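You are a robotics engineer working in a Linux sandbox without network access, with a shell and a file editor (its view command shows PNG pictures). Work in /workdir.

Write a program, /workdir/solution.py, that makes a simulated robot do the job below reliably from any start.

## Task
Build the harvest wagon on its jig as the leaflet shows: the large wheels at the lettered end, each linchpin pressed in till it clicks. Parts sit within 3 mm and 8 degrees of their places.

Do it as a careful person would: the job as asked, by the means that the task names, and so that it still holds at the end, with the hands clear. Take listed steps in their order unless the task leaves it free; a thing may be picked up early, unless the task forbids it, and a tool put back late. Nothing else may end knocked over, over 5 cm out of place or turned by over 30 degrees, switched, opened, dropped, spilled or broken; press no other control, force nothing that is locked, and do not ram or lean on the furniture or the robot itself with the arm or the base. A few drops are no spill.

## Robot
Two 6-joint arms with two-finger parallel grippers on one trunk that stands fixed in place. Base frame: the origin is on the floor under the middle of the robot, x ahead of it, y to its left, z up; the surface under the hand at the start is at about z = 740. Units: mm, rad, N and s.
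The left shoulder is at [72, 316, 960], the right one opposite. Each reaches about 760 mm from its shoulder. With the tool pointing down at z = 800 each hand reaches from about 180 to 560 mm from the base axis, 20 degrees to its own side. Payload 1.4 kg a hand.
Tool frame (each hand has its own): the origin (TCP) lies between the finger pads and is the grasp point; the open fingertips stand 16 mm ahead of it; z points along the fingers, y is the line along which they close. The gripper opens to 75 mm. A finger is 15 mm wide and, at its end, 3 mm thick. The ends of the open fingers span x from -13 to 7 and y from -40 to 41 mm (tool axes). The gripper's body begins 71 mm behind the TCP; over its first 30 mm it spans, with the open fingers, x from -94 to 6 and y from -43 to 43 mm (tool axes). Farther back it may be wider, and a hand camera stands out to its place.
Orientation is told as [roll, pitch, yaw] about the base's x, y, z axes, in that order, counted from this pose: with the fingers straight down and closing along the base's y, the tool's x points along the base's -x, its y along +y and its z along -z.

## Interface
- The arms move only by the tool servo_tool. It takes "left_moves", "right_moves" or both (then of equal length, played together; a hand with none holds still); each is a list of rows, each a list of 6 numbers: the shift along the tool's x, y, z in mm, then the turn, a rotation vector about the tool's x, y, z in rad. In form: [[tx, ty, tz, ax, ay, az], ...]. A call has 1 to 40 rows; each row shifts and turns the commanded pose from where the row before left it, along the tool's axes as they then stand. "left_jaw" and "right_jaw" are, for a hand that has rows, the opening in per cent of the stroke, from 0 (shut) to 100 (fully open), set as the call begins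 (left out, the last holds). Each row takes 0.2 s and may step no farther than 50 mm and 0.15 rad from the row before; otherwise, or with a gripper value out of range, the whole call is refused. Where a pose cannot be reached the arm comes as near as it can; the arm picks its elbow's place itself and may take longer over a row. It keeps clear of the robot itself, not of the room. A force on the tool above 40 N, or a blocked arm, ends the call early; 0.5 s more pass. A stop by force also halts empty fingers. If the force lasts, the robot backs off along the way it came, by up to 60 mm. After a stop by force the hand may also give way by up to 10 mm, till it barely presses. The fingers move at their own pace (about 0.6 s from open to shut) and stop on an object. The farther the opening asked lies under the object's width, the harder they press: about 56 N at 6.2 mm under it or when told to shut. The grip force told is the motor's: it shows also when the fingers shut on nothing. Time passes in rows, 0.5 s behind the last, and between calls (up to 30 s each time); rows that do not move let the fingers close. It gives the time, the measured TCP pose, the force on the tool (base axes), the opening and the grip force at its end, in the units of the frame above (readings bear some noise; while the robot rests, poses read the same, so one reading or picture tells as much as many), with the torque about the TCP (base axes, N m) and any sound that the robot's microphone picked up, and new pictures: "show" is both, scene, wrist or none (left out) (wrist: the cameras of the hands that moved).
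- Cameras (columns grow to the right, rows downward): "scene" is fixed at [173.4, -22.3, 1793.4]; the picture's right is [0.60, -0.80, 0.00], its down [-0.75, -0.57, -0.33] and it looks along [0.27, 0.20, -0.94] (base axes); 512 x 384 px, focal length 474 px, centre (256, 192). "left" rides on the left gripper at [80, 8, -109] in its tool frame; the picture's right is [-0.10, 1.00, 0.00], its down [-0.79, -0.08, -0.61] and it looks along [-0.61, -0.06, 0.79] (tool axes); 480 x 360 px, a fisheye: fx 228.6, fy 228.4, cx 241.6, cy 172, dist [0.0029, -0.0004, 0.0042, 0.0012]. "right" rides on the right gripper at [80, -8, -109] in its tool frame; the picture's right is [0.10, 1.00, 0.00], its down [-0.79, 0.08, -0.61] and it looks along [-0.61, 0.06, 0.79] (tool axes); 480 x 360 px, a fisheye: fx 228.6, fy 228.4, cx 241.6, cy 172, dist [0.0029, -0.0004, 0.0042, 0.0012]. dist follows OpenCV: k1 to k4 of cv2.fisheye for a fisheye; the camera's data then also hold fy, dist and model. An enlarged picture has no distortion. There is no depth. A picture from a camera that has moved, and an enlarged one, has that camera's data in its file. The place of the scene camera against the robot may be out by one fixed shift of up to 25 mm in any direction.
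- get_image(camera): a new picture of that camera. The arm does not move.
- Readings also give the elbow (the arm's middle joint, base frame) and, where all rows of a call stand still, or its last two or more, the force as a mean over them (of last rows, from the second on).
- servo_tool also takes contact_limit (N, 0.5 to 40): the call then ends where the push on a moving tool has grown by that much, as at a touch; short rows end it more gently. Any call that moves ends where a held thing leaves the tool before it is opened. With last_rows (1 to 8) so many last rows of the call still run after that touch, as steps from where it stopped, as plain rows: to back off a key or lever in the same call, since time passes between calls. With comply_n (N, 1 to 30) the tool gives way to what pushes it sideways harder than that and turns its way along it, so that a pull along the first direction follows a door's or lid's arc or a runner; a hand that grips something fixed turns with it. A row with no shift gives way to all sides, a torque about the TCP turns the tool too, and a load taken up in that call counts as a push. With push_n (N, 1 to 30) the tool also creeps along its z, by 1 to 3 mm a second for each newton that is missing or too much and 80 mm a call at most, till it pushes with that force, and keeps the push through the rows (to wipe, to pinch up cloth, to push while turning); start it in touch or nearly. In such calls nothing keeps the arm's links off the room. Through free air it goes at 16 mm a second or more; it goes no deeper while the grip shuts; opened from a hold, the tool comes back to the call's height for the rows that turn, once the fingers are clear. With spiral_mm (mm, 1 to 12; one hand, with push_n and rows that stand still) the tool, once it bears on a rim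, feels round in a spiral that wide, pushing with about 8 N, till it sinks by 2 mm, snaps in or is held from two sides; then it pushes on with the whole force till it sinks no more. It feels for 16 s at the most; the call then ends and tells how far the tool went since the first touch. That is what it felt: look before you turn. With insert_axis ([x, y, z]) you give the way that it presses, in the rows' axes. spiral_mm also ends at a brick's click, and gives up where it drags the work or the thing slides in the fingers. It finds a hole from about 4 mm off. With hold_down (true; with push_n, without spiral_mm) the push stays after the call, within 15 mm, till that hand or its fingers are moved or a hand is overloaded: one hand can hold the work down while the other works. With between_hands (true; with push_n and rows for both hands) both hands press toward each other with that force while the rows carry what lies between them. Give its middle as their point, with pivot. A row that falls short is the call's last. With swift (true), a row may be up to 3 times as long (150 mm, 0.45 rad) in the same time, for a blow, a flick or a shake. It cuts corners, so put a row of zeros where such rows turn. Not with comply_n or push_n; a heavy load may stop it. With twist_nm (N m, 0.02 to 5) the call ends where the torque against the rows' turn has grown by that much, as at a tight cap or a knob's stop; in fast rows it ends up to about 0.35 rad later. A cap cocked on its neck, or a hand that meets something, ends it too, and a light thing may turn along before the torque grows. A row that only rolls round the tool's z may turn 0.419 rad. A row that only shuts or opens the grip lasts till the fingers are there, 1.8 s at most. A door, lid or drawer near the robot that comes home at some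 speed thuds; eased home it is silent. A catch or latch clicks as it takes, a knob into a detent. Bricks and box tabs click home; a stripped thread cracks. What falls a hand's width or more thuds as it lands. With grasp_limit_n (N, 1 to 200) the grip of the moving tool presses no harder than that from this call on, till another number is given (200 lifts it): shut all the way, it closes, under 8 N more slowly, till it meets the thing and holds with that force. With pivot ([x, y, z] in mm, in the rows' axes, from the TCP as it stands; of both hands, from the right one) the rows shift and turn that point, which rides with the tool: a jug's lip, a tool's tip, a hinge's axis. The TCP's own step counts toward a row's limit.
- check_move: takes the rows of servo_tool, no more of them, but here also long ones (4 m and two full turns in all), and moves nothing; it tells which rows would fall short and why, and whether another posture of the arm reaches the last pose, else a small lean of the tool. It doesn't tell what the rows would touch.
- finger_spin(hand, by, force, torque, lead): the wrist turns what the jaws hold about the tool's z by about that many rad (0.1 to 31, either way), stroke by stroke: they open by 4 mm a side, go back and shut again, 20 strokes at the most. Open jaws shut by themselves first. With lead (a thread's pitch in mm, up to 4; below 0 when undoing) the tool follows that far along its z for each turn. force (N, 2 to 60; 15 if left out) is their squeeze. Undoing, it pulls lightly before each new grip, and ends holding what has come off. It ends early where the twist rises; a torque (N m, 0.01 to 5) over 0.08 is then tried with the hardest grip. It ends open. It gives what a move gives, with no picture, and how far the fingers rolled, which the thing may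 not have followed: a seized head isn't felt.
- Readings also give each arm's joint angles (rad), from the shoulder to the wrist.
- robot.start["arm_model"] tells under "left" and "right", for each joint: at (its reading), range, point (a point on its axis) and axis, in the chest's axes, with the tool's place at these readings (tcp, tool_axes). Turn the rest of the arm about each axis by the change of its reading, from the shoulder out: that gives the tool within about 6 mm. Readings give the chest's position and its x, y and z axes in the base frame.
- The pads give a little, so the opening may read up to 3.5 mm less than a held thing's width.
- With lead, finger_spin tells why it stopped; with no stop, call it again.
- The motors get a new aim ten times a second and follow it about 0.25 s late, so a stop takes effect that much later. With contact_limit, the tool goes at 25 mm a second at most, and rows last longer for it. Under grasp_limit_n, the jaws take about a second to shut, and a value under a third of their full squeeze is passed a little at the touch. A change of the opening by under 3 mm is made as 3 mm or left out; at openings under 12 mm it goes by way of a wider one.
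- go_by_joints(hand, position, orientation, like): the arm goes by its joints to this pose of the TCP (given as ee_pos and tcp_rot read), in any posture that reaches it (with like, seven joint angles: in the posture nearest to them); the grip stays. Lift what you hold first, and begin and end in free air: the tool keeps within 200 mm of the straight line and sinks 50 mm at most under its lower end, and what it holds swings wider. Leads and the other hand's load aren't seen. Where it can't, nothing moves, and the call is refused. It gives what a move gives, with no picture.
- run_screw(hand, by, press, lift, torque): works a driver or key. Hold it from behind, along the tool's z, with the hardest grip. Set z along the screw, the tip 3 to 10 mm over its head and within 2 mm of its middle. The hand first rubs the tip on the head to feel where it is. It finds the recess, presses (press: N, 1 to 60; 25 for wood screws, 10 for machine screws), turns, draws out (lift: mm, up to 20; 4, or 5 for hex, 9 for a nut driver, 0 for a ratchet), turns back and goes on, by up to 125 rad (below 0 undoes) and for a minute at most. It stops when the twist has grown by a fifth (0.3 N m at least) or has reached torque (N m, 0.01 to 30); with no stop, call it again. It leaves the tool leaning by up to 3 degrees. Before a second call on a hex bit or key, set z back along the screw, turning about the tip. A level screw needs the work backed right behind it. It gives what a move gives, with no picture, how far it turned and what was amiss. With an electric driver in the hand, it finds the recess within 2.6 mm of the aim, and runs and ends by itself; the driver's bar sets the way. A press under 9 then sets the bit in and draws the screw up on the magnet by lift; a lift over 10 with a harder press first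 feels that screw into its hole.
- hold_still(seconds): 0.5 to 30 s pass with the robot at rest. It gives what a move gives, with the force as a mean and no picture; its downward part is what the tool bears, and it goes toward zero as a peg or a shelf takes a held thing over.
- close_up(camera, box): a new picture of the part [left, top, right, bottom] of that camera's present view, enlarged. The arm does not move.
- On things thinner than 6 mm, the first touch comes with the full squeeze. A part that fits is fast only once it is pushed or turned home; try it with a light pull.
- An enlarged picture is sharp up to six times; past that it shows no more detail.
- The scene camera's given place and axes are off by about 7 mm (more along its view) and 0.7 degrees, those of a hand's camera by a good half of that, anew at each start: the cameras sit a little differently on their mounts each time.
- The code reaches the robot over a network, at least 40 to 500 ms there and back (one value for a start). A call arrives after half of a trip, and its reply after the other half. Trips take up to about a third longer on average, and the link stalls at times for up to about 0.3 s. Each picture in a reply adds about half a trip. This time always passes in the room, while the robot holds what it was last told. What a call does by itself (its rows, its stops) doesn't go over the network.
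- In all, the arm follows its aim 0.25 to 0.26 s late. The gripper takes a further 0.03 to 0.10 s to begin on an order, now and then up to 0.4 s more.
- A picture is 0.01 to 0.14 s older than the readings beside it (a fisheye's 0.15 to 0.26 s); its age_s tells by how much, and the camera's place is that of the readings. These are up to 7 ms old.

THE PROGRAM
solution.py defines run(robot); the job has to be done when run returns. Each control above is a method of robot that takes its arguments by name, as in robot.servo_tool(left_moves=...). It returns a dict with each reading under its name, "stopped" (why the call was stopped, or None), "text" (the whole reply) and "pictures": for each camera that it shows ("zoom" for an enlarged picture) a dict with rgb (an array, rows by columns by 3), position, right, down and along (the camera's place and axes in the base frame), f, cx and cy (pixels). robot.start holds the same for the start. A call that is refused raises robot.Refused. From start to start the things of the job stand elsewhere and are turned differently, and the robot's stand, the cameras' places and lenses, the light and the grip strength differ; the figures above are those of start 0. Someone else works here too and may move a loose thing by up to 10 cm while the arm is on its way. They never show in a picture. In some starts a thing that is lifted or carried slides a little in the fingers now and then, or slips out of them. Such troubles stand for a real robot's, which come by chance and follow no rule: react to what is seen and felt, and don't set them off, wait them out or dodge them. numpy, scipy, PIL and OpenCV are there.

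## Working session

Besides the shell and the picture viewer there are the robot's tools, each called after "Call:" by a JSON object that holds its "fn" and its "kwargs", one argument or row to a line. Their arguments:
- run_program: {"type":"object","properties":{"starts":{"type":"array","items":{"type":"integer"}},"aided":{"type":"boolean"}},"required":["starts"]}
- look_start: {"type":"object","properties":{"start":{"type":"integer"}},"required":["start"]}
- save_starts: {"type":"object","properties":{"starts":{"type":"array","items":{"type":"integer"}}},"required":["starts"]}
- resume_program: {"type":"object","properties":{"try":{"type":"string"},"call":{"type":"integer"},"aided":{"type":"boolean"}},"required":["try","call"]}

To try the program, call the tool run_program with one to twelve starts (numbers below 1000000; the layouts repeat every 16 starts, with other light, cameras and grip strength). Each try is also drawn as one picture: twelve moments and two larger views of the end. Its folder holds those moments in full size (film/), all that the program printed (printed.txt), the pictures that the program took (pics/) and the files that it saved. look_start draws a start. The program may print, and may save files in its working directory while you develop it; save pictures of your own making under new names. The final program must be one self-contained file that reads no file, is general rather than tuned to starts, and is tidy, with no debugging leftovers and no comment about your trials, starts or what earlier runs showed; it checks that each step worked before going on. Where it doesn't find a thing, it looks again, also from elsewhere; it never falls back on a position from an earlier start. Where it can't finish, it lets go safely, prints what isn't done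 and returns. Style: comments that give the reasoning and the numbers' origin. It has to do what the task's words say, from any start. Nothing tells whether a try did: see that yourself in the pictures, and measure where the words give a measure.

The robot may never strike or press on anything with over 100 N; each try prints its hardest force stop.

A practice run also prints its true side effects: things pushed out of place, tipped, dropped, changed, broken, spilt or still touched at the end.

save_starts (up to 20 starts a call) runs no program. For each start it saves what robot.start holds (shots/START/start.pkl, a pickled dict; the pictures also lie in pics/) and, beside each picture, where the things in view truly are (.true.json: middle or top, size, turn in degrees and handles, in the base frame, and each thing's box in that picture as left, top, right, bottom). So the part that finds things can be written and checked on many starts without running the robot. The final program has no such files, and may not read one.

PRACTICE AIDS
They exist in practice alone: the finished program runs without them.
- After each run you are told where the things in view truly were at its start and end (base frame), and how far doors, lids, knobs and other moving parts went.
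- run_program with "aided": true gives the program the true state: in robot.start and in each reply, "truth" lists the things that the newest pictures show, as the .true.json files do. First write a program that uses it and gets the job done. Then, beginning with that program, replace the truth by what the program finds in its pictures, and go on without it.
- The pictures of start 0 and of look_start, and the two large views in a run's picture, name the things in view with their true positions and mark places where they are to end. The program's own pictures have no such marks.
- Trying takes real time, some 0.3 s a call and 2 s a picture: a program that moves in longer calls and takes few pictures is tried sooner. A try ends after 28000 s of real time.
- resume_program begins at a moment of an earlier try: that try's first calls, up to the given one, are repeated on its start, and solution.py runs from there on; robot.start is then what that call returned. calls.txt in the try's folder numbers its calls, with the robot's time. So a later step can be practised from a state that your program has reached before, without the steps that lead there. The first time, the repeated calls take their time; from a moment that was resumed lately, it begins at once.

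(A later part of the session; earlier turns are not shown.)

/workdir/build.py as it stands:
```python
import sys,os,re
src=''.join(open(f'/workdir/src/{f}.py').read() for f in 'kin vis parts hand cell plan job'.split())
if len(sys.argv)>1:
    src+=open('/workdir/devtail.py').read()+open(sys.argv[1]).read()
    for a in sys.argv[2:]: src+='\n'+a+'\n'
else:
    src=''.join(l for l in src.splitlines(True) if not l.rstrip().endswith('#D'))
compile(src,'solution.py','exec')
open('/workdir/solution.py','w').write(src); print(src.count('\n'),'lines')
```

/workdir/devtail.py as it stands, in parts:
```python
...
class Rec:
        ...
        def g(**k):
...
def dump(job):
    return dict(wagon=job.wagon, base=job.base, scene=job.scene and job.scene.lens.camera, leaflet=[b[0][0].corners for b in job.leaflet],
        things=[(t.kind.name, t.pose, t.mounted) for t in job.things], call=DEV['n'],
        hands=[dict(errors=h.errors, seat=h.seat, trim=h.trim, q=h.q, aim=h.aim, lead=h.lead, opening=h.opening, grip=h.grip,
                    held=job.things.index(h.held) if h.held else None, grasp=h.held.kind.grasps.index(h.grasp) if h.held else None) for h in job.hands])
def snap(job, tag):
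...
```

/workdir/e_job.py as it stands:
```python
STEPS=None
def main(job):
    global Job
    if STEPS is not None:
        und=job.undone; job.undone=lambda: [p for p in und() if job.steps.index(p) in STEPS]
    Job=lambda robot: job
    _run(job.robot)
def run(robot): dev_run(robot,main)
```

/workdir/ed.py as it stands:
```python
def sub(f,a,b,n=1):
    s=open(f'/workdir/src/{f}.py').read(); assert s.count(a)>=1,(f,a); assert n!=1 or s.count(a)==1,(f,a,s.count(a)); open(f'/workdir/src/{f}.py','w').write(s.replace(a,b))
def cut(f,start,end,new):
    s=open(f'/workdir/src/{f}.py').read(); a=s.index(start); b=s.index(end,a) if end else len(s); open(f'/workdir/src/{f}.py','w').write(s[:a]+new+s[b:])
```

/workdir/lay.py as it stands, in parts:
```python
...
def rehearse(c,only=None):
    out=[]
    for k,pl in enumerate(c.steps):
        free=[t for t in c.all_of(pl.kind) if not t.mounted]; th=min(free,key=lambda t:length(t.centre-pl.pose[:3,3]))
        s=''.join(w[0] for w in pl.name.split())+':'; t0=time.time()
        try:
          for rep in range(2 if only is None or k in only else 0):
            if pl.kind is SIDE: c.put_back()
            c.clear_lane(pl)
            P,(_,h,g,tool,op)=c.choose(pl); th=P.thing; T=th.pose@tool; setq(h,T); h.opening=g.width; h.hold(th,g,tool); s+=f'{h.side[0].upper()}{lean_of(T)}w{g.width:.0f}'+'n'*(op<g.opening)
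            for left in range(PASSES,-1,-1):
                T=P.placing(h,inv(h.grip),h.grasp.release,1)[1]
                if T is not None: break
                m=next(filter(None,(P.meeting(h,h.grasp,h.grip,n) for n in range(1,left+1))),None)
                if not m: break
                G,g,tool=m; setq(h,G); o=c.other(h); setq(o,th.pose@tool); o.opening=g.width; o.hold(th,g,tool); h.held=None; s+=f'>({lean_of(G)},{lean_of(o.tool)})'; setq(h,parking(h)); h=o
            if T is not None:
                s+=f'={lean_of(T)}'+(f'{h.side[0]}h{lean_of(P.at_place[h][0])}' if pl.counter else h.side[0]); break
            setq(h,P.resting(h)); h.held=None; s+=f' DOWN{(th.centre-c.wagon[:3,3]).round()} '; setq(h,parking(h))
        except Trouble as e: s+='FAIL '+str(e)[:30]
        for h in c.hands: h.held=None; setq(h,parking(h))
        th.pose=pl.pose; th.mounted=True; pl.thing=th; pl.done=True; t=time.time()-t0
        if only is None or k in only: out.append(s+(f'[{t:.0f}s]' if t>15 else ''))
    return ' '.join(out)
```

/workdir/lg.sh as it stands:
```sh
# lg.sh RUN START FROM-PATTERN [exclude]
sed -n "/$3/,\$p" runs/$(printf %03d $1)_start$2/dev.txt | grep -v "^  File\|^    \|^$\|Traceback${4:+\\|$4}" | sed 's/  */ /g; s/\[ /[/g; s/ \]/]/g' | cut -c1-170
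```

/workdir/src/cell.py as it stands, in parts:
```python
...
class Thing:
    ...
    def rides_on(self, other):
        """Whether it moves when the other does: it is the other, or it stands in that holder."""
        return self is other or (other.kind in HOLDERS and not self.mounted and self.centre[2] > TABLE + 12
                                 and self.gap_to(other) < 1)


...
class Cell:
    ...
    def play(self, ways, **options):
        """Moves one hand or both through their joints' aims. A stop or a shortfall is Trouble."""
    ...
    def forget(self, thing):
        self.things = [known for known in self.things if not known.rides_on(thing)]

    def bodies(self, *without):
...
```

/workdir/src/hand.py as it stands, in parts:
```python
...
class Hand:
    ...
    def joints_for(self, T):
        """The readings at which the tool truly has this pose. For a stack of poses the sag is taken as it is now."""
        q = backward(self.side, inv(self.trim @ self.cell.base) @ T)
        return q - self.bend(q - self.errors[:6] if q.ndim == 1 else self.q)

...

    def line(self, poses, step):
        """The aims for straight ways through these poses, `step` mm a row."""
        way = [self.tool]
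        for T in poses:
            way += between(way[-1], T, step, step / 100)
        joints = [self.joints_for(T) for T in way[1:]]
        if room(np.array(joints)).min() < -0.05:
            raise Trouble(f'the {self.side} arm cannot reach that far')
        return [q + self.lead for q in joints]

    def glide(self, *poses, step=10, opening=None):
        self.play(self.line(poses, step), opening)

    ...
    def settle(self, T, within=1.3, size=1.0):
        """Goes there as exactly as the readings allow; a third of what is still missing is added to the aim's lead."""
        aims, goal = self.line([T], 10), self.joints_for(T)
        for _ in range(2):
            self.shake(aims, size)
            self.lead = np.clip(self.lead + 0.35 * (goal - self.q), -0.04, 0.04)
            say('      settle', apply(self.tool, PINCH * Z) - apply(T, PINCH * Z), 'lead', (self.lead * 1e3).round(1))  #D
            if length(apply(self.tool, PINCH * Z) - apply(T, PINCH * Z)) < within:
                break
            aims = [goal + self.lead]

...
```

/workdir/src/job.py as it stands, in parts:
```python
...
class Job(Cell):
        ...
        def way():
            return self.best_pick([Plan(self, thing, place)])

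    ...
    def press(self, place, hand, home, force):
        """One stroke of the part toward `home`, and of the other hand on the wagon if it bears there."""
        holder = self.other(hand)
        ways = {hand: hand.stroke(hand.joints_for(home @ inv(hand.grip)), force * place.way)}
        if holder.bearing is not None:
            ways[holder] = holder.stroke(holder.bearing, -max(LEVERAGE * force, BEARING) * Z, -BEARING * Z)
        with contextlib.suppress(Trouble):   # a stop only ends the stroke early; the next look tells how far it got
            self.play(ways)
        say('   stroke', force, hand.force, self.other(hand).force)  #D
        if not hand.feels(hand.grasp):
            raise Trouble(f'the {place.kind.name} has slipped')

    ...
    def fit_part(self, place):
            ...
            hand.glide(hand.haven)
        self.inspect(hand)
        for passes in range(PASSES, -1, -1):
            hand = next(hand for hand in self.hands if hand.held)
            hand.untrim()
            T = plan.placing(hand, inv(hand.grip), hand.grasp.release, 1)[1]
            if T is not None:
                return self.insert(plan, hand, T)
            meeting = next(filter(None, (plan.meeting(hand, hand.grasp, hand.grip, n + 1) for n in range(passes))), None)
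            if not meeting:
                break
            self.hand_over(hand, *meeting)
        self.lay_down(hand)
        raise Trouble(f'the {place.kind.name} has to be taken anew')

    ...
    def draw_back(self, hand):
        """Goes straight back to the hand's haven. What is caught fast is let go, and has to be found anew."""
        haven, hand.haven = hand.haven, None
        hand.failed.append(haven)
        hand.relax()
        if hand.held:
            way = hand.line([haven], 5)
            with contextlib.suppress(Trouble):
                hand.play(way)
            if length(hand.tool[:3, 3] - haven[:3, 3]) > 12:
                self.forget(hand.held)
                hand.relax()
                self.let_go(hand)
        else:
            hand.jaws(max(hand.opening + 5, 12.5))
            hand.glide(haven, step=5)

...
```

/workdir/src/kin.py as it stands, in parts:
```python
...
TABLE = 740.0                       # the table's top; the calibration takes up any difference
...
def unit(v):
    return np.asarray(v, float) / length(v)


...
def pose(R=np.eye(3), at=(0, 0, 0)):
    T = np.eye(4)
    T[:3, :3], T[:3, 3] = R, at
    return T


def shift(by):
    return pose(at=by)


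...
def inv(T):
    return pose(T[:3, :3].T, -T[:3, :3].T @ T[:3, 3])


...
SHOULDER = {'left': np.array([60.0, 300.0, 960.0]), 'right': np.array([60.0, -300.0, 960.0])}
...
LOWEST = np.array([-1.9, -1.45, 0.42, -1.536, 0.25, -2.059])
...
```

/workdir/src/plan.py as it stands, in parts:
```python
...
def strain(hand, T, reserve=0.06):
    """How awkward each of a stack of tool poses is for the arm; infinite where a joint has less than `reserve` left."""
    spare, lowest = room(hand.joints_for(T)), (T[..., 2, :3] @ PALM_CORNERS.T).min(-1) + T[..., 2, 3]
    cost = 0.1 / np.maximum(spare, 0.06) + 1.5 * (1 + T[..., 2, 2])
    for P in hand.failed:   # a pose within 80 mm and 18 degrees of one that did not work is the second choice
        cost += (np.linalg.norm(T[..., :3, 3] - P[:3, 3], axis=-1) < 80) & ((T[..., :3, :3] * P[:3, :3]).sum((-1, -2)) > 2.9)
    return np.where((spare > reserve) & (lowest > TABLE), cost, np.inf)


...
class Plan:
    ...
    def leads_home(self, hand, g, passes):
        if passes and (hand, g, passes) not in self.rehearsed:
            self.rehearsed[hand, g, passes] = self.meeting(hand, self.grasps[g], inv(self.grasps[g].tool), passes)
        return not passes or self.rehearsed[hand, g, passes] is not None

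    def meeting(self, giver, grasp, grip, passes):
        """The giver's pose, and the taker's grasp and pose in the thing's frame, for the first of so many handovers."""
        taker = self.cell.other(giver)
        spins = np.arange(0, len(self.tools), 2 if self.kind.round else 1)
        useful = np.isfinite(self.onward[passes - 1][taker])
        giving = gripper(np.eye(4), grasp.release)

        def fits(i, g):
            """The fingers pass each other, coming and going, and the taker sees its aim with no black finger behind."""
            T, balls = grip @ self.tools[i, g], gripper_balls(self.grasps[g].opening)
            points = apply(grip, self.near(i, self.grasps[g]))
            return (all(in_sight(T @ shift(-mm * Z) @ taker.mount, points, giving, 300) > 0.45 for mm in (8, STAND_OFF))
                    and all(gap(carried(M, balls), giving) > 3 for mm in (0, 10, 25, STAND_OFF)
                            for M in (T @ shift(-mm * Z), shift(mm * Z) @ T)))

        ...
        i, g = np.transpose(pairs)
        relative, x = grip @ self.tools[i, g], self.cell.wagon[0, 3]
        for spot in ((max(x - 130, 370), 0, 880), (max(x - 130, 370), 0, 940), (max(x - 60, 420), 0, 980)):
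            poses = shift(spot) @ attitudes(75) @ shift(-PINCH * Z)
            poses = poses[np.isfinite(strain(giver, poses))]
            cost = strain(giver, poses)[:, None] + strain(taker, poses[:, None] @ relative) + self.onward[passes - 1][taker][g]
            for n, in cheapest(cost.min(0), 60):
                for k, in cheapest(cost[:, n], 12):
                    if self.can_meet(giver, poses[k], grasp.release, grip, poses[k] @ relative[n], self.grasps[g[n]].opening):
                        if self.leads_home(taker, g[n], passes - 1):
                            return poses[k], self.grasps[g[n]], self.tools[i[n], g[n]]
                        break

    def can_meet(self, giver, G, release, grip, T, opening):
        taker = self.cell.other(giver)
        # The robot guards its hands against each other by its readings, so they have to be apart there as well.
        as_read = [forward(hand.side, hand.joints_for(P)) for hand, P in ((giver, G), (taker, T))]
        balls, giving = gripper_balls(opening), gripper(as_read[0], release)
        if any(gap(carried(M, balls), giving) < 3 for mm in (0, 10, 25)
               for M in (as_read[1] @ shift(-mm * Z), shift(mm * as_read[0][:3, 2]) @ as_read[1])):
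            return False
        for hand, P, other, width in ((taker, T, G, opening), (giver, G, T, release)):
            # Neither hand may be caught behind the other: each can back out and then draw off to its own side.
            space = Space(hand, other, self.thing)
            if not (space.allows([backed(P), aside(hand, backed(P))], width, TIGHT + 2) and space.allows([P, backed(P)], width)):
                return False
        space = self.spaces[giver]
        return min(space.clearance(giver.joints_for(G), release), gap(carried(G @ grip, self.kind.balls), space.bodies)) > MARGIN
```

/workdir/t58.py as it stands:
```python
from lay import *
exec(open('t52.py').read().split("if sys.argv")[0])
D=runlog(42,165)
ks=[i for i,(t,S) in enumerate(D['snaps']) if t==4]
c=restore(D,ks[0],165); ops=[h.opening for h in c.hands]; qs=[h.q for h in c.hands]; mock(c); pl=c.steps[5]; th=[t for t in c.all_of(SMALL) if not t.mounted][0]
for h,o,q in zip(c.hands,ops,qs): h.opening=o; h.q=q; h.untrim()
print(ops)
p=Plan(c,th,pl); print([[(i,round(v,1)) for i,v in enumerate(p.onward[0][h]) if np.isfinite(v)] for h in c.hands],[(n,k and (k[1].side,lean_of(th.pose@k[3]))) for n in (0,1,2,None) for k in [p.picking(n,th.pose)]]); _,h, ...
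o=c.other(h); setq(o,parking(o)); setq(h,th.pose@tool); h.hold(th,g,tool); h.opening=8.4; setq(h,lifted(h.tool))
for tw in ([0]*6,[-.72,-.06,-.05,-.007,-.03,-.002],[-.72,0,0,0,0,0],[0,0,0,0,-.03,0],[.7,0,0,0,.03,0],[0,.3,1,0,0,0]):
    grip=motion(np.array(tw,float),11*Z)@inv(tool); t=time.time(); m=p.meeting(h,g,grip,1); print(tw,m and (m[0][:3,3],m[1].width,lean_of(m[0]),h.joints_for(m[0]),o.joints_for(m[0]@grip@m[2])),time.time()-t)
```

```bash
cd /workdir; export OMP_NUM_THREADS=1; python3 - <<'E'
from ed import *
sub('plan',"    def meeting(self, giver, grasp, grip, passes):","    def meeting(self, giver, grasp, grip, passes, margin):")
sub('plan','''        """The giver's pose, and the taker's grasp and pose in the thing's frame, for the first of so many handovers."""''',
'''        """The giver's pose, and the taker's grasp and pose in the thing's frame, for the first of so many handovers.

        The hands keep `margin` mm apart. As with placing, a real grip may be given less than was planned ahead.
        """''')
sub('plan',"inv(self.grasps[g].tool), passes)","inv(self.grasps[g].tool), passes, 3)")
sub('plan',"giving) > 3 for mm in","giving) > margin for mm in")
sub('plan',"giving) < 3 for mm in","giving) < margin for mm in")
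sub('plan',"poses[k] @ relative[n], self.grasps[g[n]].opening):","poses[k] @ relative[n], self.grasps[g[n]].opening, margin):")
sub('plan',"def can_meet(self, giver, G, release, grip, T, opening):","def can_meet(self, giver, G, release, grip, T, opening, margin):")
sub('job','''            meeting = next(filter(None, (plan.meeting(hand, hand.grasp, hand.grip, n + 1) for n in range(passes))), None)
''','''            meetings = (plan.meeting(hand, hand.grasp, hand.grip, n + 1, margin) for margin in (3, 1.5) for n in range(passes))
            meeting = next(filter(None, meetings), None)
''')
# palm near the table
sub('plan','''    cost = 0.1 / np.maximum(spare, 0.06) + 1.5 * (1 + T[..., 2, 2])
''','''    # The hand may be pitched by 3 degrees more than is thought, which takes its body 6 mm nearer to the table.
    cost = 0.1 / np.maximum(spare, 0.06) + 1.5 * (1 + T[..., 2, 2]) + np.maximum(TABLE + 12 - lowest, 0) / 6
''')
# full stretch
sub('hand','''        joints = [self.joints_for(T) for T in way[1:]]
''','''        joints = [self.within_reach(T) for T in way[1:]]
''')
sub('hand','''    def line(self, poses, step):''','''    def within_reach(self, T):
        """The readings for this pose. Near full stretch, where millimetres swing the elbow, it may fall 8 mm short."""
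        inward = unit((SHOULDER[self.side] - T[:3, 3]) * (1, 1, 0))
        for mm in np.arange(0, 8.1, 0.5):
            q = self.joints_for(shift(mm * inward) @ T)
            if q[2] + self.lead[2] > LOWEST[2] + 0.01:
                break
        return q

    def line(self, poses, step):''')
sub('job','''            way = hand.line([haven], 5)
            with contextlib.suppress(Trouble):
                hand.play(way)
''','''            with contextlib.suppress(Trouble):
                hand.glide(haven, step=5)
''')
sub('cell','''        self.things = [known for known in self.things if not known.rides_on(thing)]
''','''        """A holder is forgotten with all that stands in it, unless a hand has hold of that."""
        held = [hand.held for hand in self.hands if hand.held is not thing]
        self.things = [known for known in self.things if known in held or not known.rides_on(thing)]
''')
E
sed -i 's/m=p.meeting(h,g,grip,1)/m=p.meeting(h,g,grip,1,1.5)/' t58.py; sed -i 's/P.meeting(h,h.grasp,h.grip,n)/P.meeting(h,h.grasp,h.grip,n,3)/' lay.py; sed -i 's/held=job.things.index(h.held) if h.held else None/held=job.things.index(h.held) if h.held in job.things else None/' devtail.py; python3 t58.py 2>&1 | cut -c1-100; cat t3.sh; cat t3.py
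```

```text
[55.4, 15.3]
[[(12, np.float64(0.4)), (13, np.float64(0.6))], []] [(0, None), (1, ('right', 37)), (2, ('left', 37
[410.11  -8.66 885.  ]
[0, 0, 0, 0, 0, 0] (array([410.11,  -8.66, 885.  ]), 43.8, 60, array([ 0.35,  0.61,  2.  , -0.02,  0
[-0.72, -0.06, -0.05, -0.007, -0.03, -0.002] (array([410.11,  -8.66, 885.  ]), 43.8, 60, array([ 0.3
[-0.72, 0, 0, 0, 0, 0] (array([410.11,  -8.66, 885.  ]), 43.8, 60, array([ 0.35,  0.61,  2.  , -0.02
[0, 0, 0, 0, -0.03, 0] (array([407.97,  -8.55, 884.72]), 43.8, 62, array([ 0.38,  0.53,  2.24, -0.47
[0.7, 0, 0, 0, 0.03, 0] (array([407.97,  -8.55, 884.72]), 43.8, 62, array([ 0.38,  0.53,  2.24, -0.4
[0, 0.3, 1, 0, 0, 0] (array([410.11,  -8.66, 885.  ]), 43.8, 60, array([ 0.35,  0.61,  2.  , -0.02, 
(python3 t3.py 0 1 2 3 4 5 6 7 > v/o1.txt 2>&1 &  python3 t3.py 8 9 10 11 12 13 14 15 > v/o2.txt 2>&1; wait); cat v/o1.txt v/o2.txt
from lay import *
for n in map(int,sys.argv[1:]):
    t0=time.time(); print(n,rehearse(layout(n),eval(os.environ.get('ONLY','None'))),round(time.time()-t0),flush=True)
```

```bash
cd /workdir; export OMP_NUM_THREADS=1; python3 - <<'E'
from ed import *
sub('hand',"aims, goal = self.line([T], 10), self.joints_for(T)","aims, goal = self.line([T], 10), self.within_reach(T)")
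E
python3 build.py e_job.py; timeout 570 bash t3.sh
```

```text
2310 lines
```

```bash
cd /workdir; pgrep -af t3.py; cat v/o1.txt v/o2.txt | cut -c1-420
```

```text
0 rlw:L8w56=0l rrw:L7w56=8l rll:L0w11=0lh34[21s] rrl:L30w3>(47,50)=30rh15[40s] flw:L7w44=0l frw:L15w44=15l fll:L30w11=60lh21 frl:L15w3>(47,37)=45rh0 p:R48w52=48r lss:L10w9=10l rss:L10w9=10l 92
1 rlw:L0w56=0l rrw:L8w56=8l rll:L30w11=60lh47[20s] rrl:L21w3n>(62,48)=45rh15[48s] flw:L15w44=8l frw:L8w44=15l fll:L30w11=60lh34 frl:L17w3>(34,38)=48rh15 p:L36w52=36l lss:L10w9=10l rss:L10w9=10l 95
drag pin block [-14.14  14.14   0.     0.     0.     0.  ]
  slide 2 rlw:L8w56=0l rrw:L7w56=8l rll:L30w11=60lh30[23s] rrl:L15w11 DOWN[-195. -179.    6.] R27w11n=64rh15[82s] flw:L8w44=0l frw:L7w44=15l fll:L7w28 DOWN[-196. -229.    6.] R31w3>(42,51)=30lh15[49s] frl:L8w3>(47,36)=30rh15[40s] p:L24w52=24l lss:L10w9=10l rss:L10w9=10l 207
drag rack [-14.14 -14.14   0.     0.     0.     0.  ]
  slide drag pin block [-20.   0.   0.   0.   0.   0.]
  slide 3 rlw:L0w56=0l rrw:L8w56=8l rll:L1w11=0lh34[23s] rrl:L0w3>(47,32)=15rh15[25s] flw:L7w44=0l frw:L8w44=15l fll:L15w11>(15,57)>(34,60)=0lh21[18s] frl:L15w3>(47,37)=45rh0[37s] p:L24w52=24l lss:L0w9=0l rss:L10w9=10l 118
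8 rlw:L0w56=0l rrw:L7w56=8l rll:R21w3n>(45,44)=15lh47[34s] rrl:L17w3>(47,26)=45rh21[15s] flw:L7w44=15l frw:L15w44=23l fll:L0w11>(30,40)>(54,53)=30lh42 frl:L17w11>(45,42)>(45,79)=30lh67 p:L62w6=62l lss:L10w9=10l rss:L20w9=20l 77
9 rlw:L1w56=15l rrw:L15w56=15l rll:L30w11=60lh30[24s] rrl:L15w3>(54,30)=0rh15[46s] flw:L8w44=0l frw:L30w9>(62,66)=45r fll:R21w3n>(34,45)=0lh15 frl:L17w3>(34,35)=30rh15 p:R24w52=24r lss:L10w9=10l rss:R20w9=20r 109
10 rlw:L0w56=7l rrw:L7w56=8l rll:L45w11=45lh34[22s] rrl:L21w3n>(47,38)=15rh15[64s] flw:L7w44=0l frw:L7w44=23l fll:R15w3>(47,29)=0lh15 frl:L15w3n>(34,36)=45rh15 p:R36w52=36r lss:L10w9=10l rss:L10w9=10l 127
11 rlw:L1w56=0l rrw:L7w56=8l rll:L0w11=0lh47[20s] rrl:R30w11=30rh15[26s] flw:L0w44=8l frw:L21w44n=40l fll:L30w11=60lh21 frl:L0w3>(15,52)=45rh15 p:L50w52=50l lss:L10w9=10l rss:L20w9=20l 73
12 rlw:R0w56=15r rrw:L8w56=23l rll:L30w11=60lh15[60s] rrl:R45w11=45rh15[39s] flw:L17w44=21l frw:R7w44=8r fll:L45w11=45lh15[40s] frl:L21w3n>(47,29)=0rh15 p:R0w52=0r lss:L10w9=10l rss:R1w9=0r 165
```

Call:
{"fn": "run_program", "kwargs": {
  "starts": [187,162,164,166,167,175]
}}

```text
start 187: the program ran to its end; ended at 1159 s after 559 calls; force stops 0; side effects: none; picture: runs/043_start187/film.png
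truly, at the start (base frame, mm): large wheel middle [376.0, 319.0, 775.0], turned -171.0 degrees; small wheel middle [485.0, 335.0, 769.0], turned 8.0 degrees; stake side middle [425.0, 387.0, 769.0], turned -82.0 degrees; large wheel middle [454.0, -6.0, 775.0], turned 160.0 degrees; small wheel middle [558.0, -44.0, 769.0], turned -20.0 degrees; stake side middle [488.0, -82.0, 769.0], turned -110.0 degrees; wagon pumpkin middle [695.0, 20.0, 766.0], turned 164.0 degrees; linchpin middle [334.0, 199.0, 745.0], turned 43.0 degrees; linchpin middle [381.0, 237.0, 757.0], turned -89.0 degrees; linchpin middle [382.0, 149.0, 757.0], turned -89.0 degrees; linchpin middle [321.0, 53.0, 745.0], turned 56.0 degrees; brown kit box right front ear middle [369.0, -371.0, 741.0], turned to -0.0 degrees (shut 90.0, open 0.0); brown kit box right side middle [369.0, -478.0, 741.0], turned to 0.0 degrees (shut 90.0, open 0.0); linchpin block middle [382.0, 171.0, 748.0], turned -89.0 degrees; wheel rack middle [429.0, 357.0, 748.0], turned -82.0 degrees; brown kit box front wall middle [480.0, -373.0, 741.0], turned to -0.0 degrees (shut 90.0, open 0.0)
truly, at the end (base frame, mm): large wheel middle [466.0, 228.0, 775.0], turned 0.0 degrees; small wheel middle [590.0, 229.0, 769.0], turned 0.0 degrees; stake side middle [528.0, 207.0, 821.0], turned -90.0 degrees; large wheel middle [467.0, 111.0, 775.0], turned -180.0 degrees; small wheel middle [591.0, 113.0, 769.0], turned -180.0 degrees; stake side middle [529.0, 133.0, 821.0], turned -90.0 degrees; wagon pumpkin middle [529.0, 170.0, 834.0], turned 158.0 degrees; linchpin middle [590.0, 247.0, 776.0], turned 95.0 degrees; linchpin middle [466.0, 246.0, 782.0], turned -13.0 degrees; linchpin middle [467.0, 93.0, 782.0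], turned -54.0 degrees; linchpin middle [591.0, 94.0, 776.0], turned -114.0 degrees; brown kit box right front ear middle [369.0, -371.0, 741.0], turned to -0.0 degrees (shut 90.0, open 0.0); brown kit box inner wall middle [480.0, -318.0, 741.0], turned to 0.0 degrees (shut 90.0, open 0.0); brown kit box wall top middle [480.0, -345.0, 741.0], turned to -0.0 degrees (shut 90.0, open 0.0); wheel rack middle [429.0, 357.0, 748.0], turned -82.0 degrees; brown kit box front wall middle [480.0, -373.0, 741.0], turned to -0.0 degrees (shut 90.0, open 0.0)
truly, parts that move: brown kit box right front ear turns from 90 (shut) to 0 (open) degrees: -0 at the start, -0 to -0 on the way, -0 at the end; brown kit box right side turns from 90 (shut) to 0 (open) degrees: 0 at the start, 0 to 0 on the way, 0 at the end; brown kit box front wall turns from 90 (shut) to 0 (open) degrees: -0 at the start, -0 to -0 on the way, -0 at the end; brown kit box wall top turns from 90 (shut) to 0 (open) degrees: -0 at the start, -0 to -0 on the way, -0 at the end; brown kit box inner wall turns from 90 (shut) to 0 (open) degrees: 0 at the start, 0 to 0 on the way, 0 at the end; brown kit box left front ear turns from 90 (shut) to 0 (open) degrees: -0 at the start, -0 to -0 on the way, -0 at the end
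The wagon is built.

start 162: the program ran to its end; ended at 1774 s after 848 calls; force stops 0; side effects: none; picture: runs/043_start162/film.png
truly, at the start (base frame, mm): large wheel middle [462.0, 351.0, 775.0], turned -159.0 degrees; small wheel middle [565.0, 390.0, 769.0], turned 20.0 degrees; stake side middle [495.0, 428.0, 769.0], turned -70.0 degrees; large wheel middle [301.0, 22.0, 775.0], turned -174.0 degrees; small wheel middle [410.0, 33.0, 769.0], turned 6.0 degrees; stake side middle [365.0, -32.0, 769.0], turned -84.0 degrees; wagon pumpkin middle [521.0, -4.0, 766.0], turned -106.0 degrees; linchpin middle [231.0, 244.0, 745.0], turned 91.0 degrees; linchpin middle [210.0, 164.0, 745.0], turned -17.0 degrees; linchpin middle [245.0, 108.0, 745.0], turned -175.0 degrees; brown kit box inner wall middle [380.0, -318.0, 741.0], turned to 0.0 degrees (shut 90.0, open 0.0); brown kit box wall top middle [380.0, -345.0, 741.0], turned to -0.0 degrees (shut 90.0, open 0.0); brown kit box front wall middle [380.0, -373.0, 741.0], turned to -0.0 degrees (shut 90.0, open 0.0); brown kit box left front ear middle [491.0, -371.0, 741.0], turned to -0.0 degrees (shut 90.0, open 0.0); brown kit box right front ear middle [269.0, -371.0, 741.0], turned to -0.0 degrees (shut 90.0, open 0.0); brown kit box middle [380.0, -478.0, 741.0], turned 180.0 degrees
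truly, at the end (base frame, mm): large wheel middle [367.0, 228.0, 775.0], turned 1.0 degrees; small wheel middle [491.0, 229.0, 769.0], turned 1.0 degrees; stake side middle [429.0, 207.0, 821.0], turned -89.0 degrees; large wheel middle [368.0, 111.0, 775.0], turned -179.0 degrees; small wheel middle [492.0, 113.0, 769.0], turned 1.0 degrees; stake side middle [430.0, 133.0, 821.0], turned -89.0 degrees; wagon pumpkin middle [430.0, 170.0, 834.0], turned -126.0 degrees; linchpin middle [492.0, 94.0, 776.0], turned -178.0 degrees; linchpin middle [366.0, 246.0, 782.0], turned 121.0 degrees; linchpin middle [368.0, 93.0, 782.0], turned 57.0 degrees; linchpin middle [490.0, 247.0, 776.0], turned 108.0 degrees; brown kit box right front ear middle [269.0, -371.0, 741.0], turned to -0.0 degrees (shut 90.0, open 0.0); brown kit box inner wall middle [380.0, -318.0, 741.0], turned to 0.0 degrees (shut 90.0, open 0.0); brown kit box wall top middle [380.0, -345.0, 741.0], turned to -0.0 degrees (shut 90.0, open 0.0); brown kit box front wall middle [380.0, -373.0, 741.0], turned to -0.0 degrees (shut 90.0, open 0.0); brown kit box right side middle [269.0, -478.0, 741.0], turned to 0.0 degrees (shut 90.0, open 0.0)
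truly, parts that move: brown kit box inner wall turns from 90 (shut) to 0 (open) degrees: 0 at the start, 0 to 0 on the way, 0 at the end; brown kit box wall top turns from 90 (shut) to 0 (open) degrees: -0 at the start, -0 to -0 on the way, -0 at the end; brown kit box front wall turns from 90 (shut) to 0 (open) degrees: -0 at the start, -0 to -0 on the way, -0 at the end; brown kit box left front ear turns from 90 (shut) to 0 (open) degrees: -0 at the start, -0 to -0 on the way, -0 at the end; brown kit box right front ear turns from 90 (shut) to 0 (open) degrees: -0 at the start, -0 to -0 on the way, -0 at the end; brown kit box right side turns from 90 (shut) to 0 (open) degrees: 0 at the start, 0 to 0 on the way, 0 at the end
rear right linchpin: the linchpin has to be taken anew
front left linchpin: the linchpin has to be taken anew
The wagon is built.

start 164: the program ran to its end; ended at 1545 s after 733 calls; force stops 0; side effects: none; picture: runs/043_start164/film.png
truly, at the start (base frame, mm): large wheel middle [514.0, 443.0, 775.0], turned -160.0 degrees; small wheel middle [618.0, 480.0, 769.0], turned 19.0 degrees; stake side middle [549.0, 519.0, 769.0], turned -70.0 degrees; large wheel middle [426.0, 132.0, 775.0], turned 176.0 degrees; small wheel middle [536.0, 125.0, 769.0], turned -3.0 degrees; stake side middle [481.0, 68.0, 769.0], turned -94.0 degrees; wagon pumpkin middle [479.0, -38.0, 766.0], turned -89.0 degrees; linchpin middle [320.0, 292.0, 757.0], turned -90.0 degrees; linchpin middle [392.0, 416.0, 745.0], turned -149.0 degrees; linchpin middle [285.0, 201.0, 745.0], turned -123.0 degrees; linchpin middle [283.0, 135.0, 745.0], turned -106.0 degrees; brown kit box front wall middle [430.0, -273.0, 741.0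], turned to -0.0 degrees (shut 90.0, open 0.0); brown kit box wall top middle [430.0, -245.0, 741.0], turned to -0.0 degrees (shut 90.0, open 0.0); brown kit box middle [430.0, -378.0, 741.0], turned 180.0 degrees; brown kit box right front ear middle [319.0, -271.0, 741.0], turned to -0.0 degrees (shut 90.0, open 0.0); brown kit box inner wall middle [430.0, -218.0, 741.0], turned to 0.0 degrees (shut 90.0, open 0.0)
truly, at the end (base frame, mm): large wheel middle [418.0, 330.0, 775.0], turned -1.0 degrees; small wheel middle [541.0, 212.0, 770.0], turned 179.0 degrees; stake side middle [480.0, 233.0, 821.0], turned -91.0 degrees; large wheel middle [417.0, 213.0, 775.0], turned -1.0 degrees; small wheel middle [542.0, 328.0, 769.0], turned -1.0 degrees; stake side middle [480.0, 307.0, 821.0], turned -90.0 degrees; wagon pumpkin middle [480.0, 270.0, 834.0], turned -61.0 degrees; linchpin middle [418.0, 347.0, 782.0], turned -65.0 degrees; linchpin middle [542.0, 346.0, 776.0], turned 145.0 degrees; linchpin middle [541.0, 193.0, 776.0], turned -11.0 degrees; linchpin middle [417.0, 194.0, 782.0], turned -18.0 degrees; brown kit box right front ear middle [319.0, -271.0, 741.0], turned to -0.0 degrees (shut 90.0, open 0.0); brown kit box right side middle [319.0, -378.0, 741.0], turned to 0.0 degrees (shut 90.0, open 0.0); brown kit box front wall middle [430.0, -273.0, 741.0], turned to -0.0 degrees (shut 90.0, open 0.0); brown kit box wall top middle [430.0, -245.0, 741.0], turned to -0.0 degrees (shut 90.0, open 0.0); brown kit box inner wall middle [430.0, -218.0, 741.0], turned to 0.0 degrees (shut 90.0, open 0.0)
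truly, parts that move: brown kit box front wall turns from 90 (shut) to 0 (open) degrees: -0 at the start, -0 to -0 on the way, -0 at the end; brown kit box wall top turns from 90 (shut) to 0 (open) degrees: -0 at the start, -0 to -0 on the way, -0 at the end; brown kit box right front ear turns from 90 (shut) to 0 (open) degrees: -0 at the start, -0 to -0 on the way, -0 at the end; brown kit box inner wall turns from 90 (shut) to 0 (open) degrees: 0 at the start, 0 to 0 on the way, 0 at the end; brown kit box right side turns from 90 (shut) to 0 (open) degrees: 0 at the start, 0 to 0 on the way, 0 at the end; brown kit box right back ear turns from 90 (shut) to 0 (open) degrees: 0 at the start, 0 to 0 on the way, 0 at the end; brown kit box left front ear turns from 90 (shut) to 0 (open) degrees: -0 at the start, -0 to -0 on the way, -0 at the end
front left linchpin: the front left wheel has slid out
front left linchpin: the fingers missed the linchpin
front right linchpin: the linchpin is not where it was
The wagon is built.

start 166: the program ran to its end; ended at 1428 s after 598 calls; force stops 0; side effects: none; picture: runs/043_start166/film.png
truly, at the start (base frame, mm): large wheel middle [331.0, 103.0, 775.0], turned -174.0 degrees; small wheel middle [441.0, 114.0, 769.0], turned 6.0 degrees; stake side middle [383.0, 169.0, 769.0], turned -84.0 degrees; large wheel middle [324.0, -194.0, 775.0], turned -178.0 degrees; small wheel middle [434.0, -190.0, 769.0], turned 2.0 degrees; stake side middle [384.0, -252.0, 769.0], turned -88.0 degrees; wagon pumpkin middle [591.0, -276.0, 766.0], turned -6.0 degrees; linchpin middle [230.0, 120.0, 745.0], turned 28.0 degrees; linchpin middle [231.0, 79.0, 745.0], turned 137.0 degrees; linchpin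 middle [216.0, -92.0, 745.0], turned 137.0 degrees; linchpin middle [246.0, -161.0, 745.0], turned 35.0 degrees; wheel rack middle [383.0, -222.0, 748.0], turned -88.0 degrees; linchpin block middle [270.0, -30.0, 748.0], turned -90.0 degrees; wheel rack middle [386.0, 139.0, 748.0], turned -84.0 degrees; wagon bed middle [457.0, -30.0, 805.0], turned -90.0 degrees; brown kit box inner wall middle [380.0, -518.0, 741.0], turned to 0.0 degrees (shut 90.0, open 0.0)
truly, at the end (base frame, mm): large wheel middle [369.0, 29.0, 775.0], turned 180.0 degrees; small wheel middle [493.0, 27.0, 770.0], turned 0.0 degrees; stake side middle [431.0, 7.0, 821.0], turned -90.0 degrees; large wheel middle [368.0, -89.0, 775.0], turned 180.0 degrees; small wheel middle [493.0, -88.0, 769.0], turned 180.0 degrees; stake side middle [430.0, -67.0, 821.0], turned -90.0 degrees; wagon pumpkin middle [431.0, -30.0, 834.0], turned 15.0 degrees; linchpin middle [369.0, 47.0, 782.0], turned 154.0 degrees; linchpin middle [493.0, -107.0, 776.0], turned 12.0 degrees; linchpin middle [369.0, -106.0, 782.0], turned -3.0 degrees; linchpin middle [493.0, 46.0, 776.0], turned 127.0 degrees; brown kit box inner wall middle [380.0, -518.0, 741.0], turned to 0.0 degrees (shut 90.0, open 0.0); brown kit box right front ear middle [269.0, -571.0, 741.0], turned to -0.0 degrees (shut 90.0, open 0.0); brown kit box wall top middle [380.0, -545.0, 741.0], turned to -0.0 degrees (shut 90.0, open 0.0); brown kit box front wall middle [380.0, -573.0, 741.0], turned to -0.0 degrees (shut 90.0, open 0.0); wheel rack middle [386.0, 139.0, 748.0], turned -84.0 degrees
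truly, parts that move: brown kit box inner wall turns from 90 (shut) to 0 (open) degrees: 0 at the start, 0 to 0 on the way, 0 at the end; brown kit box right front ear turns from 90 (shut) to 0 (open) degrees: -0 at the start, -0 to -0 on the way, -0 at the end; brown kit box wall top turns from 90 (shut) to 0 (open) degrees: -0 at the start, -0 to -0 on the way, -0 at the end; brown kit box front wall turns from 90 (shut) to 0 (open) degrees: -0 at the start, -0 to -0 on the way, -0 at the end; brown kit box right side turns from 90 (shut) to 0 (open) degrees: 0 at the start, 0 to 0 on the way, 0 at the end; brown kit box left front ear turns from 90 (shut) to 0 (open) degrees: -0 at the start, -0 to -0 on the way, -0 at the end
The wagon is built.

start 167: the program ran to its end; ended at 1597 s after 657 calls; force stops 0; side effects: none; picture: runs/043_start167/film.png
truly, at the start (base frame, mm): large wheel middle [375.0, 437.0, 775.0], turned 152.0 degrees; small wheel middle [472.0, 385.0, 769.0], turned -28.0 degrees; stake side middle [454.0, 463.0, 769.0], turned -118.0 degrees; large wheel middle [338.0, 89.0, 775.0], turned 174.0 degrees; small wheel middle [447.0, 77.0, 769.0], turned -6.0 degrees; stake side middle [389.0, 23.0, 769.0], turned -96.0 degrees; wagon pumpkin middle [602.0, -37.0, 766.0], turned 43.0 degrees; linchpin middle [254.0, 383.0, 745.0], turned -157.0 degrees; linchpin middle [305.0, 375.0, 745.0], turned 89.0 degrees; linchpin middle [324.0, 220.0, 757.0], turned -89.0 degrees; linchpin middle [294.0, 197.0, 745.0], turned 176.0 degrees; brown kit box wall top middle [430.0, -295.0, 741.0], turned to -0.0 degrees (shut 90.0, open 0.0); brown kit box front wall middle [430.0, -323.0, 741.0], turned to -0.0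 degrees (shut 90.0, open 0.0); brown kit box inner wall middle [430.0, -268.0, 741.0], turned to 0.0 degrees (shut 90.0, open 0.0); brown kit box right front ear middle [319.0, -321.0, 741.0], turned to -0.0 degrees (shut 90.0, open 0.0); brown kit box middle [430.0, -428.0, 741.0], turned 180.0 degrees
truly, at the end (base frame, mm): large wheel middle [416.0, 278.0, 775.0], turned 180.0 degrees; small wheel middle [540.0, 279.0, 769.0], turned 180.0 degrees; stake side middle [478.0, 257.0, 821.0], turned -90.0 degrees; large wheel middle [416.0, 163.0, 776.0], turned 0.0 degrees; small wheel middle [540.0, 162.0, 769.0], turned 0.0 degrees; stake side middle [478.0, 183.0, 821.0], turned -90.0 degrees; wagon pumpkin middle [478.0, 220.0, 834.0], turned 103.0 degrees; linchpin middle [540.0, 144.0, 776.0], turned -21.0 degrees; linchpin middle [540.0, 297.0, 776.0], turned 95.0 degrees; linchpin middle [416.0, 297.0, 782.0], turned -75.0 degrees; linchpin middle [416.0, 144.0, 782.0], turned -48.0 degrees; brown kit box right front ear middle [319.0, -321.0, 741.0], turned to -0.0 degrees (shut 90.0, open 0.0); brown kit box right side middle [319.0, -428.0, 741.0], turned to 0.0 degrees (shut 90.0, open 0.0); brown kit box front wall middle [430.0, -323.0, 741.0], turned to -0.0 degrees (shut 90.0, open 0.0); brown kit box wall top middle [430.0, -295.0, 741.0], turned to -0.0 degrees (shut 90.0, open 0.0); brown kit box inner wall middle [430.0, -268.0, 741.0], turned to 0.0 degrees (shut 90.0, open 0.0)
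truly, parts that move: brown kit box wall top turns from 90 (shut) to 0 (open) degrees: -0 at the start, -0 to -0 on the way, -0 at the end; brown kit box front wall turns from 90 (shut) to 0 (open) degrees: -0 at the start, -0 to -0 on the way, -0 at the end; brown kit box inner wall turns from 90 (shut) to 0 (open) degrees: 0 at the start, 0 to 0 on the way, 0 at the end; brown kit box right front ear turns from 90 (shut) to 0 (open) degrees: -0 at the start, -0 to -0 on the way, -0 at the end; brown kit box right side turns from 90 (shut) to 0 (open) degrees: 0 at the start, 0 to 0 on the way, 0 at the end; brown kit box left front ear turns from 90 (shut) to 0 (open) degrees: -0 at the start, -0 to -0 on the way, -0 at the end
front right linchpin: the linchpin is not where it was
front right linchpin: the fingers missed the linchpin
front right linchpin: the fingers missed the linchpin
The wagon is built.

start 175: the program ran to its end; ended at 1481 s after 713 calls; force stops 0; side effects: none; picture: runs/043_start175/film.png
truly, at the start (base frame, mm): large wheel middle [375.0, 392.0, 775.0], turned 174.0 degrees; small wheel middle [484.0, 381.0, 769.0], turned -6.0 degrees; stake side middle [439.0, 446.0, 769.0], turned -96.0 degrees; large wheel middle [337.0, 15.0, 775.0], turned -175.0 degrees; small wheel middle [447.0, 25.0, 769.0], turned 5.0 degrees; stake side middle [400.0, -39.0, 769.0], turned -85.0 degrees; wagon pumpkin middle [559.0, 0.0, 766.0], turned -122.0 degrees; linchpin middle [228.0, 196.0, 745.0], turned -35.0 degrees; linchpin middle [305.0, 279.0, 745.0], turned -15.0 degrees; linchpin middle [234.0, 132.0, 745.0], turned -127.0 degrees; linchpin middle [311.0, 99.0, 745.0], turned -13.0 degrees; brown kit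 box inner wall middle [380.0, -318.0, 741.0], turned to 0.0 degrees (shut 90.0, open 0.0); brown kit box wall top middle [380.0, -345.0, 741.0], turned to -0.0 degrees (shut 90.0, open 0.0); brown kit box front wall middle [380.0, -373.0, 741.0], turned to -0.0 degrees (shut 90.0, open 0.0); brown kit box left front ear middle [491.0, -371.0, 741.0], turned to -0.0 degrees (shut 90.0, open 0.0); brown kit box right front ear middle [269.0, -371.0, 741.0], turned to -0.0 degrees (shut 90.0, open 0.0)
truly, at the end (base frame, mm): large wheel middle [366.0, 229.0, 775.0], turned -180.0 degrees; small wheel middle [490.0, 229.0, 769.0], turned 0.0 degrees; stake side middle [428.0, 208.0, 821.0], turned -90.0 degrees; large wheel middle [366.0, 113.0, 775.0], turned -180.0 degrees; small wheel middle [490.0, 113.0, 769.0], turned 0.0 degrees; stake side middle [428.0, 133.0, 821.0], turned -90.0 degrees; wagon pumpkin middle [428.0, 171.0, 834.0], turned -69.0 degrees; linchpin middle [490.0, 94.0, 776.0], turned -62.0 degrees; linchpin middle [366.0, 94.0, 782.0], turned -8.0 degrees; linchpin middle [490.0, 247.0, 776.0], turned -65.0 degrees; linchpin middle [366.0, 247.0, 782.0], turned -103.0 degrees; brown kit box right front ear middle [269.0, -371.0, 741.0], turned to -0.0 degrees (shut 90.0, open 0.0); brown kit box inner wall middle [380.0, -318.0, 741.0], turned to 0.0 degrees (shut 90.0, open 0.0); brown kit box wall top middle [380.0, -345.0, 741.0], turned to -0.0 degrees (shut 90.0, open 0.0); brown kit box front wall middle [380.0, -373.0, 741.0], turned to -0.0 degrees (shut 90.0, open 0.0); brown kit box right side middle [269.0, -478.0, 741.0], turned to 0.0 degrees (shut 90.0, open 0.0)
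truly, parts that move: brown kit box inner wall turns from 90 (shut) to 0 (open) degrees: 0 at the start, 0 to 0 on the way, 0 at the end; brown kit box wall top turns from 90 (shut) to 0 (open) degrees: -0 at the start, -0 to -0 on the way, -0 at the end; brown kit box front wall turns from 90 (shut) to 0 (open) degrees: -0 at the start, -0 to -0 on the way, -0 at the end; brown kit box left front ear turns from 90 (shut) to 0 (open) degrees: -0 at the start, -0 to -0 on the way, -0 at the end; brown kit box right front ear turns from 90 (shut) to 0 (open) degrees: -0 at the start, -0 to -0 on the way, -0 at the end; brown kit box right side turns from 90 (shut) to 0 (open) degrees: 0 at the start, 0 to 0 on the way, 0 at the end
front right linchpin: the linchpin has to be taken anew
The wagon is built.
```

```bash
cd /workdir; mkdir -p old/v8; cp -r src old/v8/; for s in 164 167; do grep -a -B10 "TROUBLE.*missed" runs/043_start$s/dev.txt | grep -v "review\|search" | cut -c1-150; grep -a "pick linchpin" runs/043_start$s/dev.txt | cut -c1-120; done; bash lg.sh 43 175 '===== front right linchpin' 'review|search|settle|fit ' | cut -c1-150 | head -14
```

```text
[446 978s] pick linchpin [331.53 -29.2  745.5 ] right lean 30.0 [-0. -0. -9.] 3.2
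[449 993s]   fit PIN look_at pics [449] agree 0.89 n 62/73 move [-1.65  0.71  0.19] [ 0.08 -0.04  2.51] sd [0.96 1.57 1.24]
[450 998s]       settle [-0.34  0.34 -0.11] lead [-1.4 -0.9  1.9 -3.  -2.1 -1.1]
[451 998s]   fit PIN look_at pics [451] agree 0.86 n 57/71 move [ 0.45 -0.57  0.13] [ 0.17 -0.07  0.05] sd [0.86 1.51 1.01]
[452 1001s]       settle [ 0.65 -0.27  1.34] lead [-0.7  0.9  0.9 -2.2 -2.  -1.2]
[453 1004s]       settle [-0.19  0.25  0.  ] lead [-0.5  1.   0.4 -1.2 -0.6 -0.7]
[454 1006s]       settle [0.24 0.21 1.44] lead [-0.2  2.6  0.3 -2.1 -0.   0.4]
[455 1009s]       settle [0.75 1.22 1.57] lead [-0.5  3.8  0.7 -1.7 -0.3 -0.6]
[455 1009s]    at [-2.03  0.02 -0.64  0.   -0.01  0.  ]
[456 1010s]    opening 0.0 3.2
[456 1010s] TROUBLE front left linchpin the fingers missed the linchpin
[111 206s] pick linchpin [333.95 263.88 757.  ] left lean 15.0 [0.  0.  7.5] 11
[169 336s] pick linchpin [297.27 106.81 745.47] left lean 17.0 [-0. -0. -9.] 3.2
[339 734s] pick linchpin [405.49 387.95 745.4 ] left lean 0.0 [0.  0.  7.5] 11
[446 978s] pick linchpin [331.53 -29.2  745.5 ] right lean 30.0 [-0. -0. -9.] 3.2
[473 1020s] pick linchpin [337.43 -14.43 745.5 ] right lean 30.0 [-0. -0. -9.] 3.2
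[551 1178s] pick linchpin [299.5  172.23 745.49] left lean 8.0 [ 0.  0. 11.] 11
[570 1204s] pick linchpin [283.86 146.13 746.07] right lean 0.0 [-0. -0. -9.] 3.2
[417 1016s]   fit PIN look_at pics [417] agree 0.88 n 70/84 move [-2.24 -0.17  0.44] [-0.02  0.17 -1.2 ] sd [0.34 0.16 1.69]
[418 1022s]       settle [-0.24 -2.15  0.34] lead [-0.4  1.7 -4.4  6.1 -0.5 -3.5]
[419 1026s]       settle [ 0.04 -1.82  0.34] lead [-0.6  2.8 -5.9  6.3  2.1 -3.7]
[420 1026s]   fit PIN look_at pics [420] agree 0.91 n 75/86 move [-0.21  0.09  0.25] [0.   0.07 0.45] sd [0.45 0.21 1.55]
[421 1030s]       settle [1.33 0.23 3.88] lead [-0.3  6.6 -5.1  3.4  3.8 -3.9]
[422 1033s]       settle [ 1.02 -0.72  4.23] lead [-0.1  9.3 -2.8 -2.2  6.8 -2.7]
[423 1036s]       settle [ 1.41 -0.1   9.41] lead [  0.   16.6   0.3 -12.5   9.5  -0.5]
[424 1039s]       settle [ 1.63 -0.51  9.11] lead [  0.1  24.3   2.5 -21.8  12.9   1.7]
[424 1039s]    at [ 1.22 -1.22 -9.1   0.01 -0.    0.01]
[425 1041s]    opening 0.0 11
[425 1041s] TROUBLE front right linchpin the fingers missed the linchpin
--
[442 1070s]   fit PIN look_at pics [442] agree 0.88 n 71/86 move [-2.8   0.75  0.04] [-0.03  0.14 -0.81] sd [0.38 0.18 1.8 ]
[443 1076s]       settle [-0.95 -0.36 -2.55] lead [-0.6  8.  -5.1  1.3  5.3 -3.2]
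[444 1081s]       settle [-0.54 -0.11 -1.25] lead [-0.4  6.5 -5.   1.6  5.  -3.7]
[445 1081s]   fit PIN look_at pics [445] agree 0.88 n 69/83 move [0.1  0.03 0.41] [-0.09  0.01 -0.23] sd [0.5  0.2  1.66]
[446 1084s]       settle [2.07 1.4  3.99] lead [-0.2 10.5 -3.7 -0.3  5.6 -3.5]
[447 1087s]       settle [2.3  0.78 3.88] lead [-0.  15.2 -3.4 -1.3  7.4 -3.3]
[448 1090s]       settle [2.28 1.22 9.41] lead [  0.9  22.3   0.9 -11.2  10.2  -1.5]
[449 1093s]       settle [3.   0.83 8.89] lead [  1.2  29.9   4.2 -19.3  13.6   1.1]
[449 1093s]    at [-0.6  -0.66 -9.38  0.01 -0.01  0.01]
[450 1095s]    opening 0.0 11
[450 1095s] TROUBLE front right linchpin the fingers missed the linchpin
[110 240s] pick linchpin [326.41 235.6  756.95] left lean 0.0 [ 0.  0. 11.] 11
[167 377s] pick linchpin [297.29 211.6  745.47] left lean 21.0 [-0. -0. -9.] 3.2
[293 707s] pick linchpin [306.48 390.75 745.52] left lean 17.0 [0.  0.  7.5] 11
[389 963s] pick linchpin [254.8  397.94 745.45] left lean 15.0 [0.  0.  7.5] 11
[413 994s] pick linchpin [283.13 491.82 745.65] left lean 15.0 [0.  0.  7.5] 11
[439 1051s] pick linchpin [283.97 489.64 745.31] left lean 15.0 [0.  0.  7.5] 11
[472 1105s] pick linchpin [286.57 484.5  745.46] left lean 15.0 [0.  0.  7.5] 11
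[483 1007s] ===== front right linchpin
[483 1007s] pick linchpin [248.67 197.17 745.54] left lean 8.0 [0. 0. 1.] 28
[487 1046s] fit PIN look_at pics [487] agree 0.91 n 77/87 move [0.59 1.55 0.56] [0.02 -0.03 -1.95] sd [0.28 0.39 1.41]
[488 1051s] settle [-0.4 1.13 -0.02] lead [0.4 -2.4 3.9 -9.4 0.9 4.]
[489 1051s] fit PIN look_at pics [489] agree 0.92 n 77/86 move [-0.17 -0.5 -0.24] [-0.1 -0.14 0.32] sd [0.33 0.41 1.26]
[490 1054s] settle [-0.73 0.49 -0.74] lead [0.4 -2.7 2.7 -8. 0.1 4.1]
[491 1056s] settle [0.11 0.39 0.61] lead [0.4 -1.6 3. -9.4 -0.6 4.4]
[491 1056s] at [-0.3 0.13 -0.66 -0. -0. 0.]
[492 1058s] opening 26.8 28
[494 1059s] fit PIN check_grip pics [494] agree 0.90 n 60/69 move [0.39 0.33 -0.35] [-1.15 0.75 0.01] sd [0.39 0.48 1.3]
[494 1059s] grip [2.47 -0.13 13.28] [0.04 1.37 -0.]
[494 1059s] lay down [282.29 -8.86 745.87]
[498 1084s] TROUBLE front right linchpin the linchpin has to be taken anew
[512 1096s] fit WAGON sight_wagon pics [512] agree 0.87 n 360/442 move [-1.68 0.31 -0.14] [0. -0.01 -0.21] sd [0.43 0.26 1.37]
```

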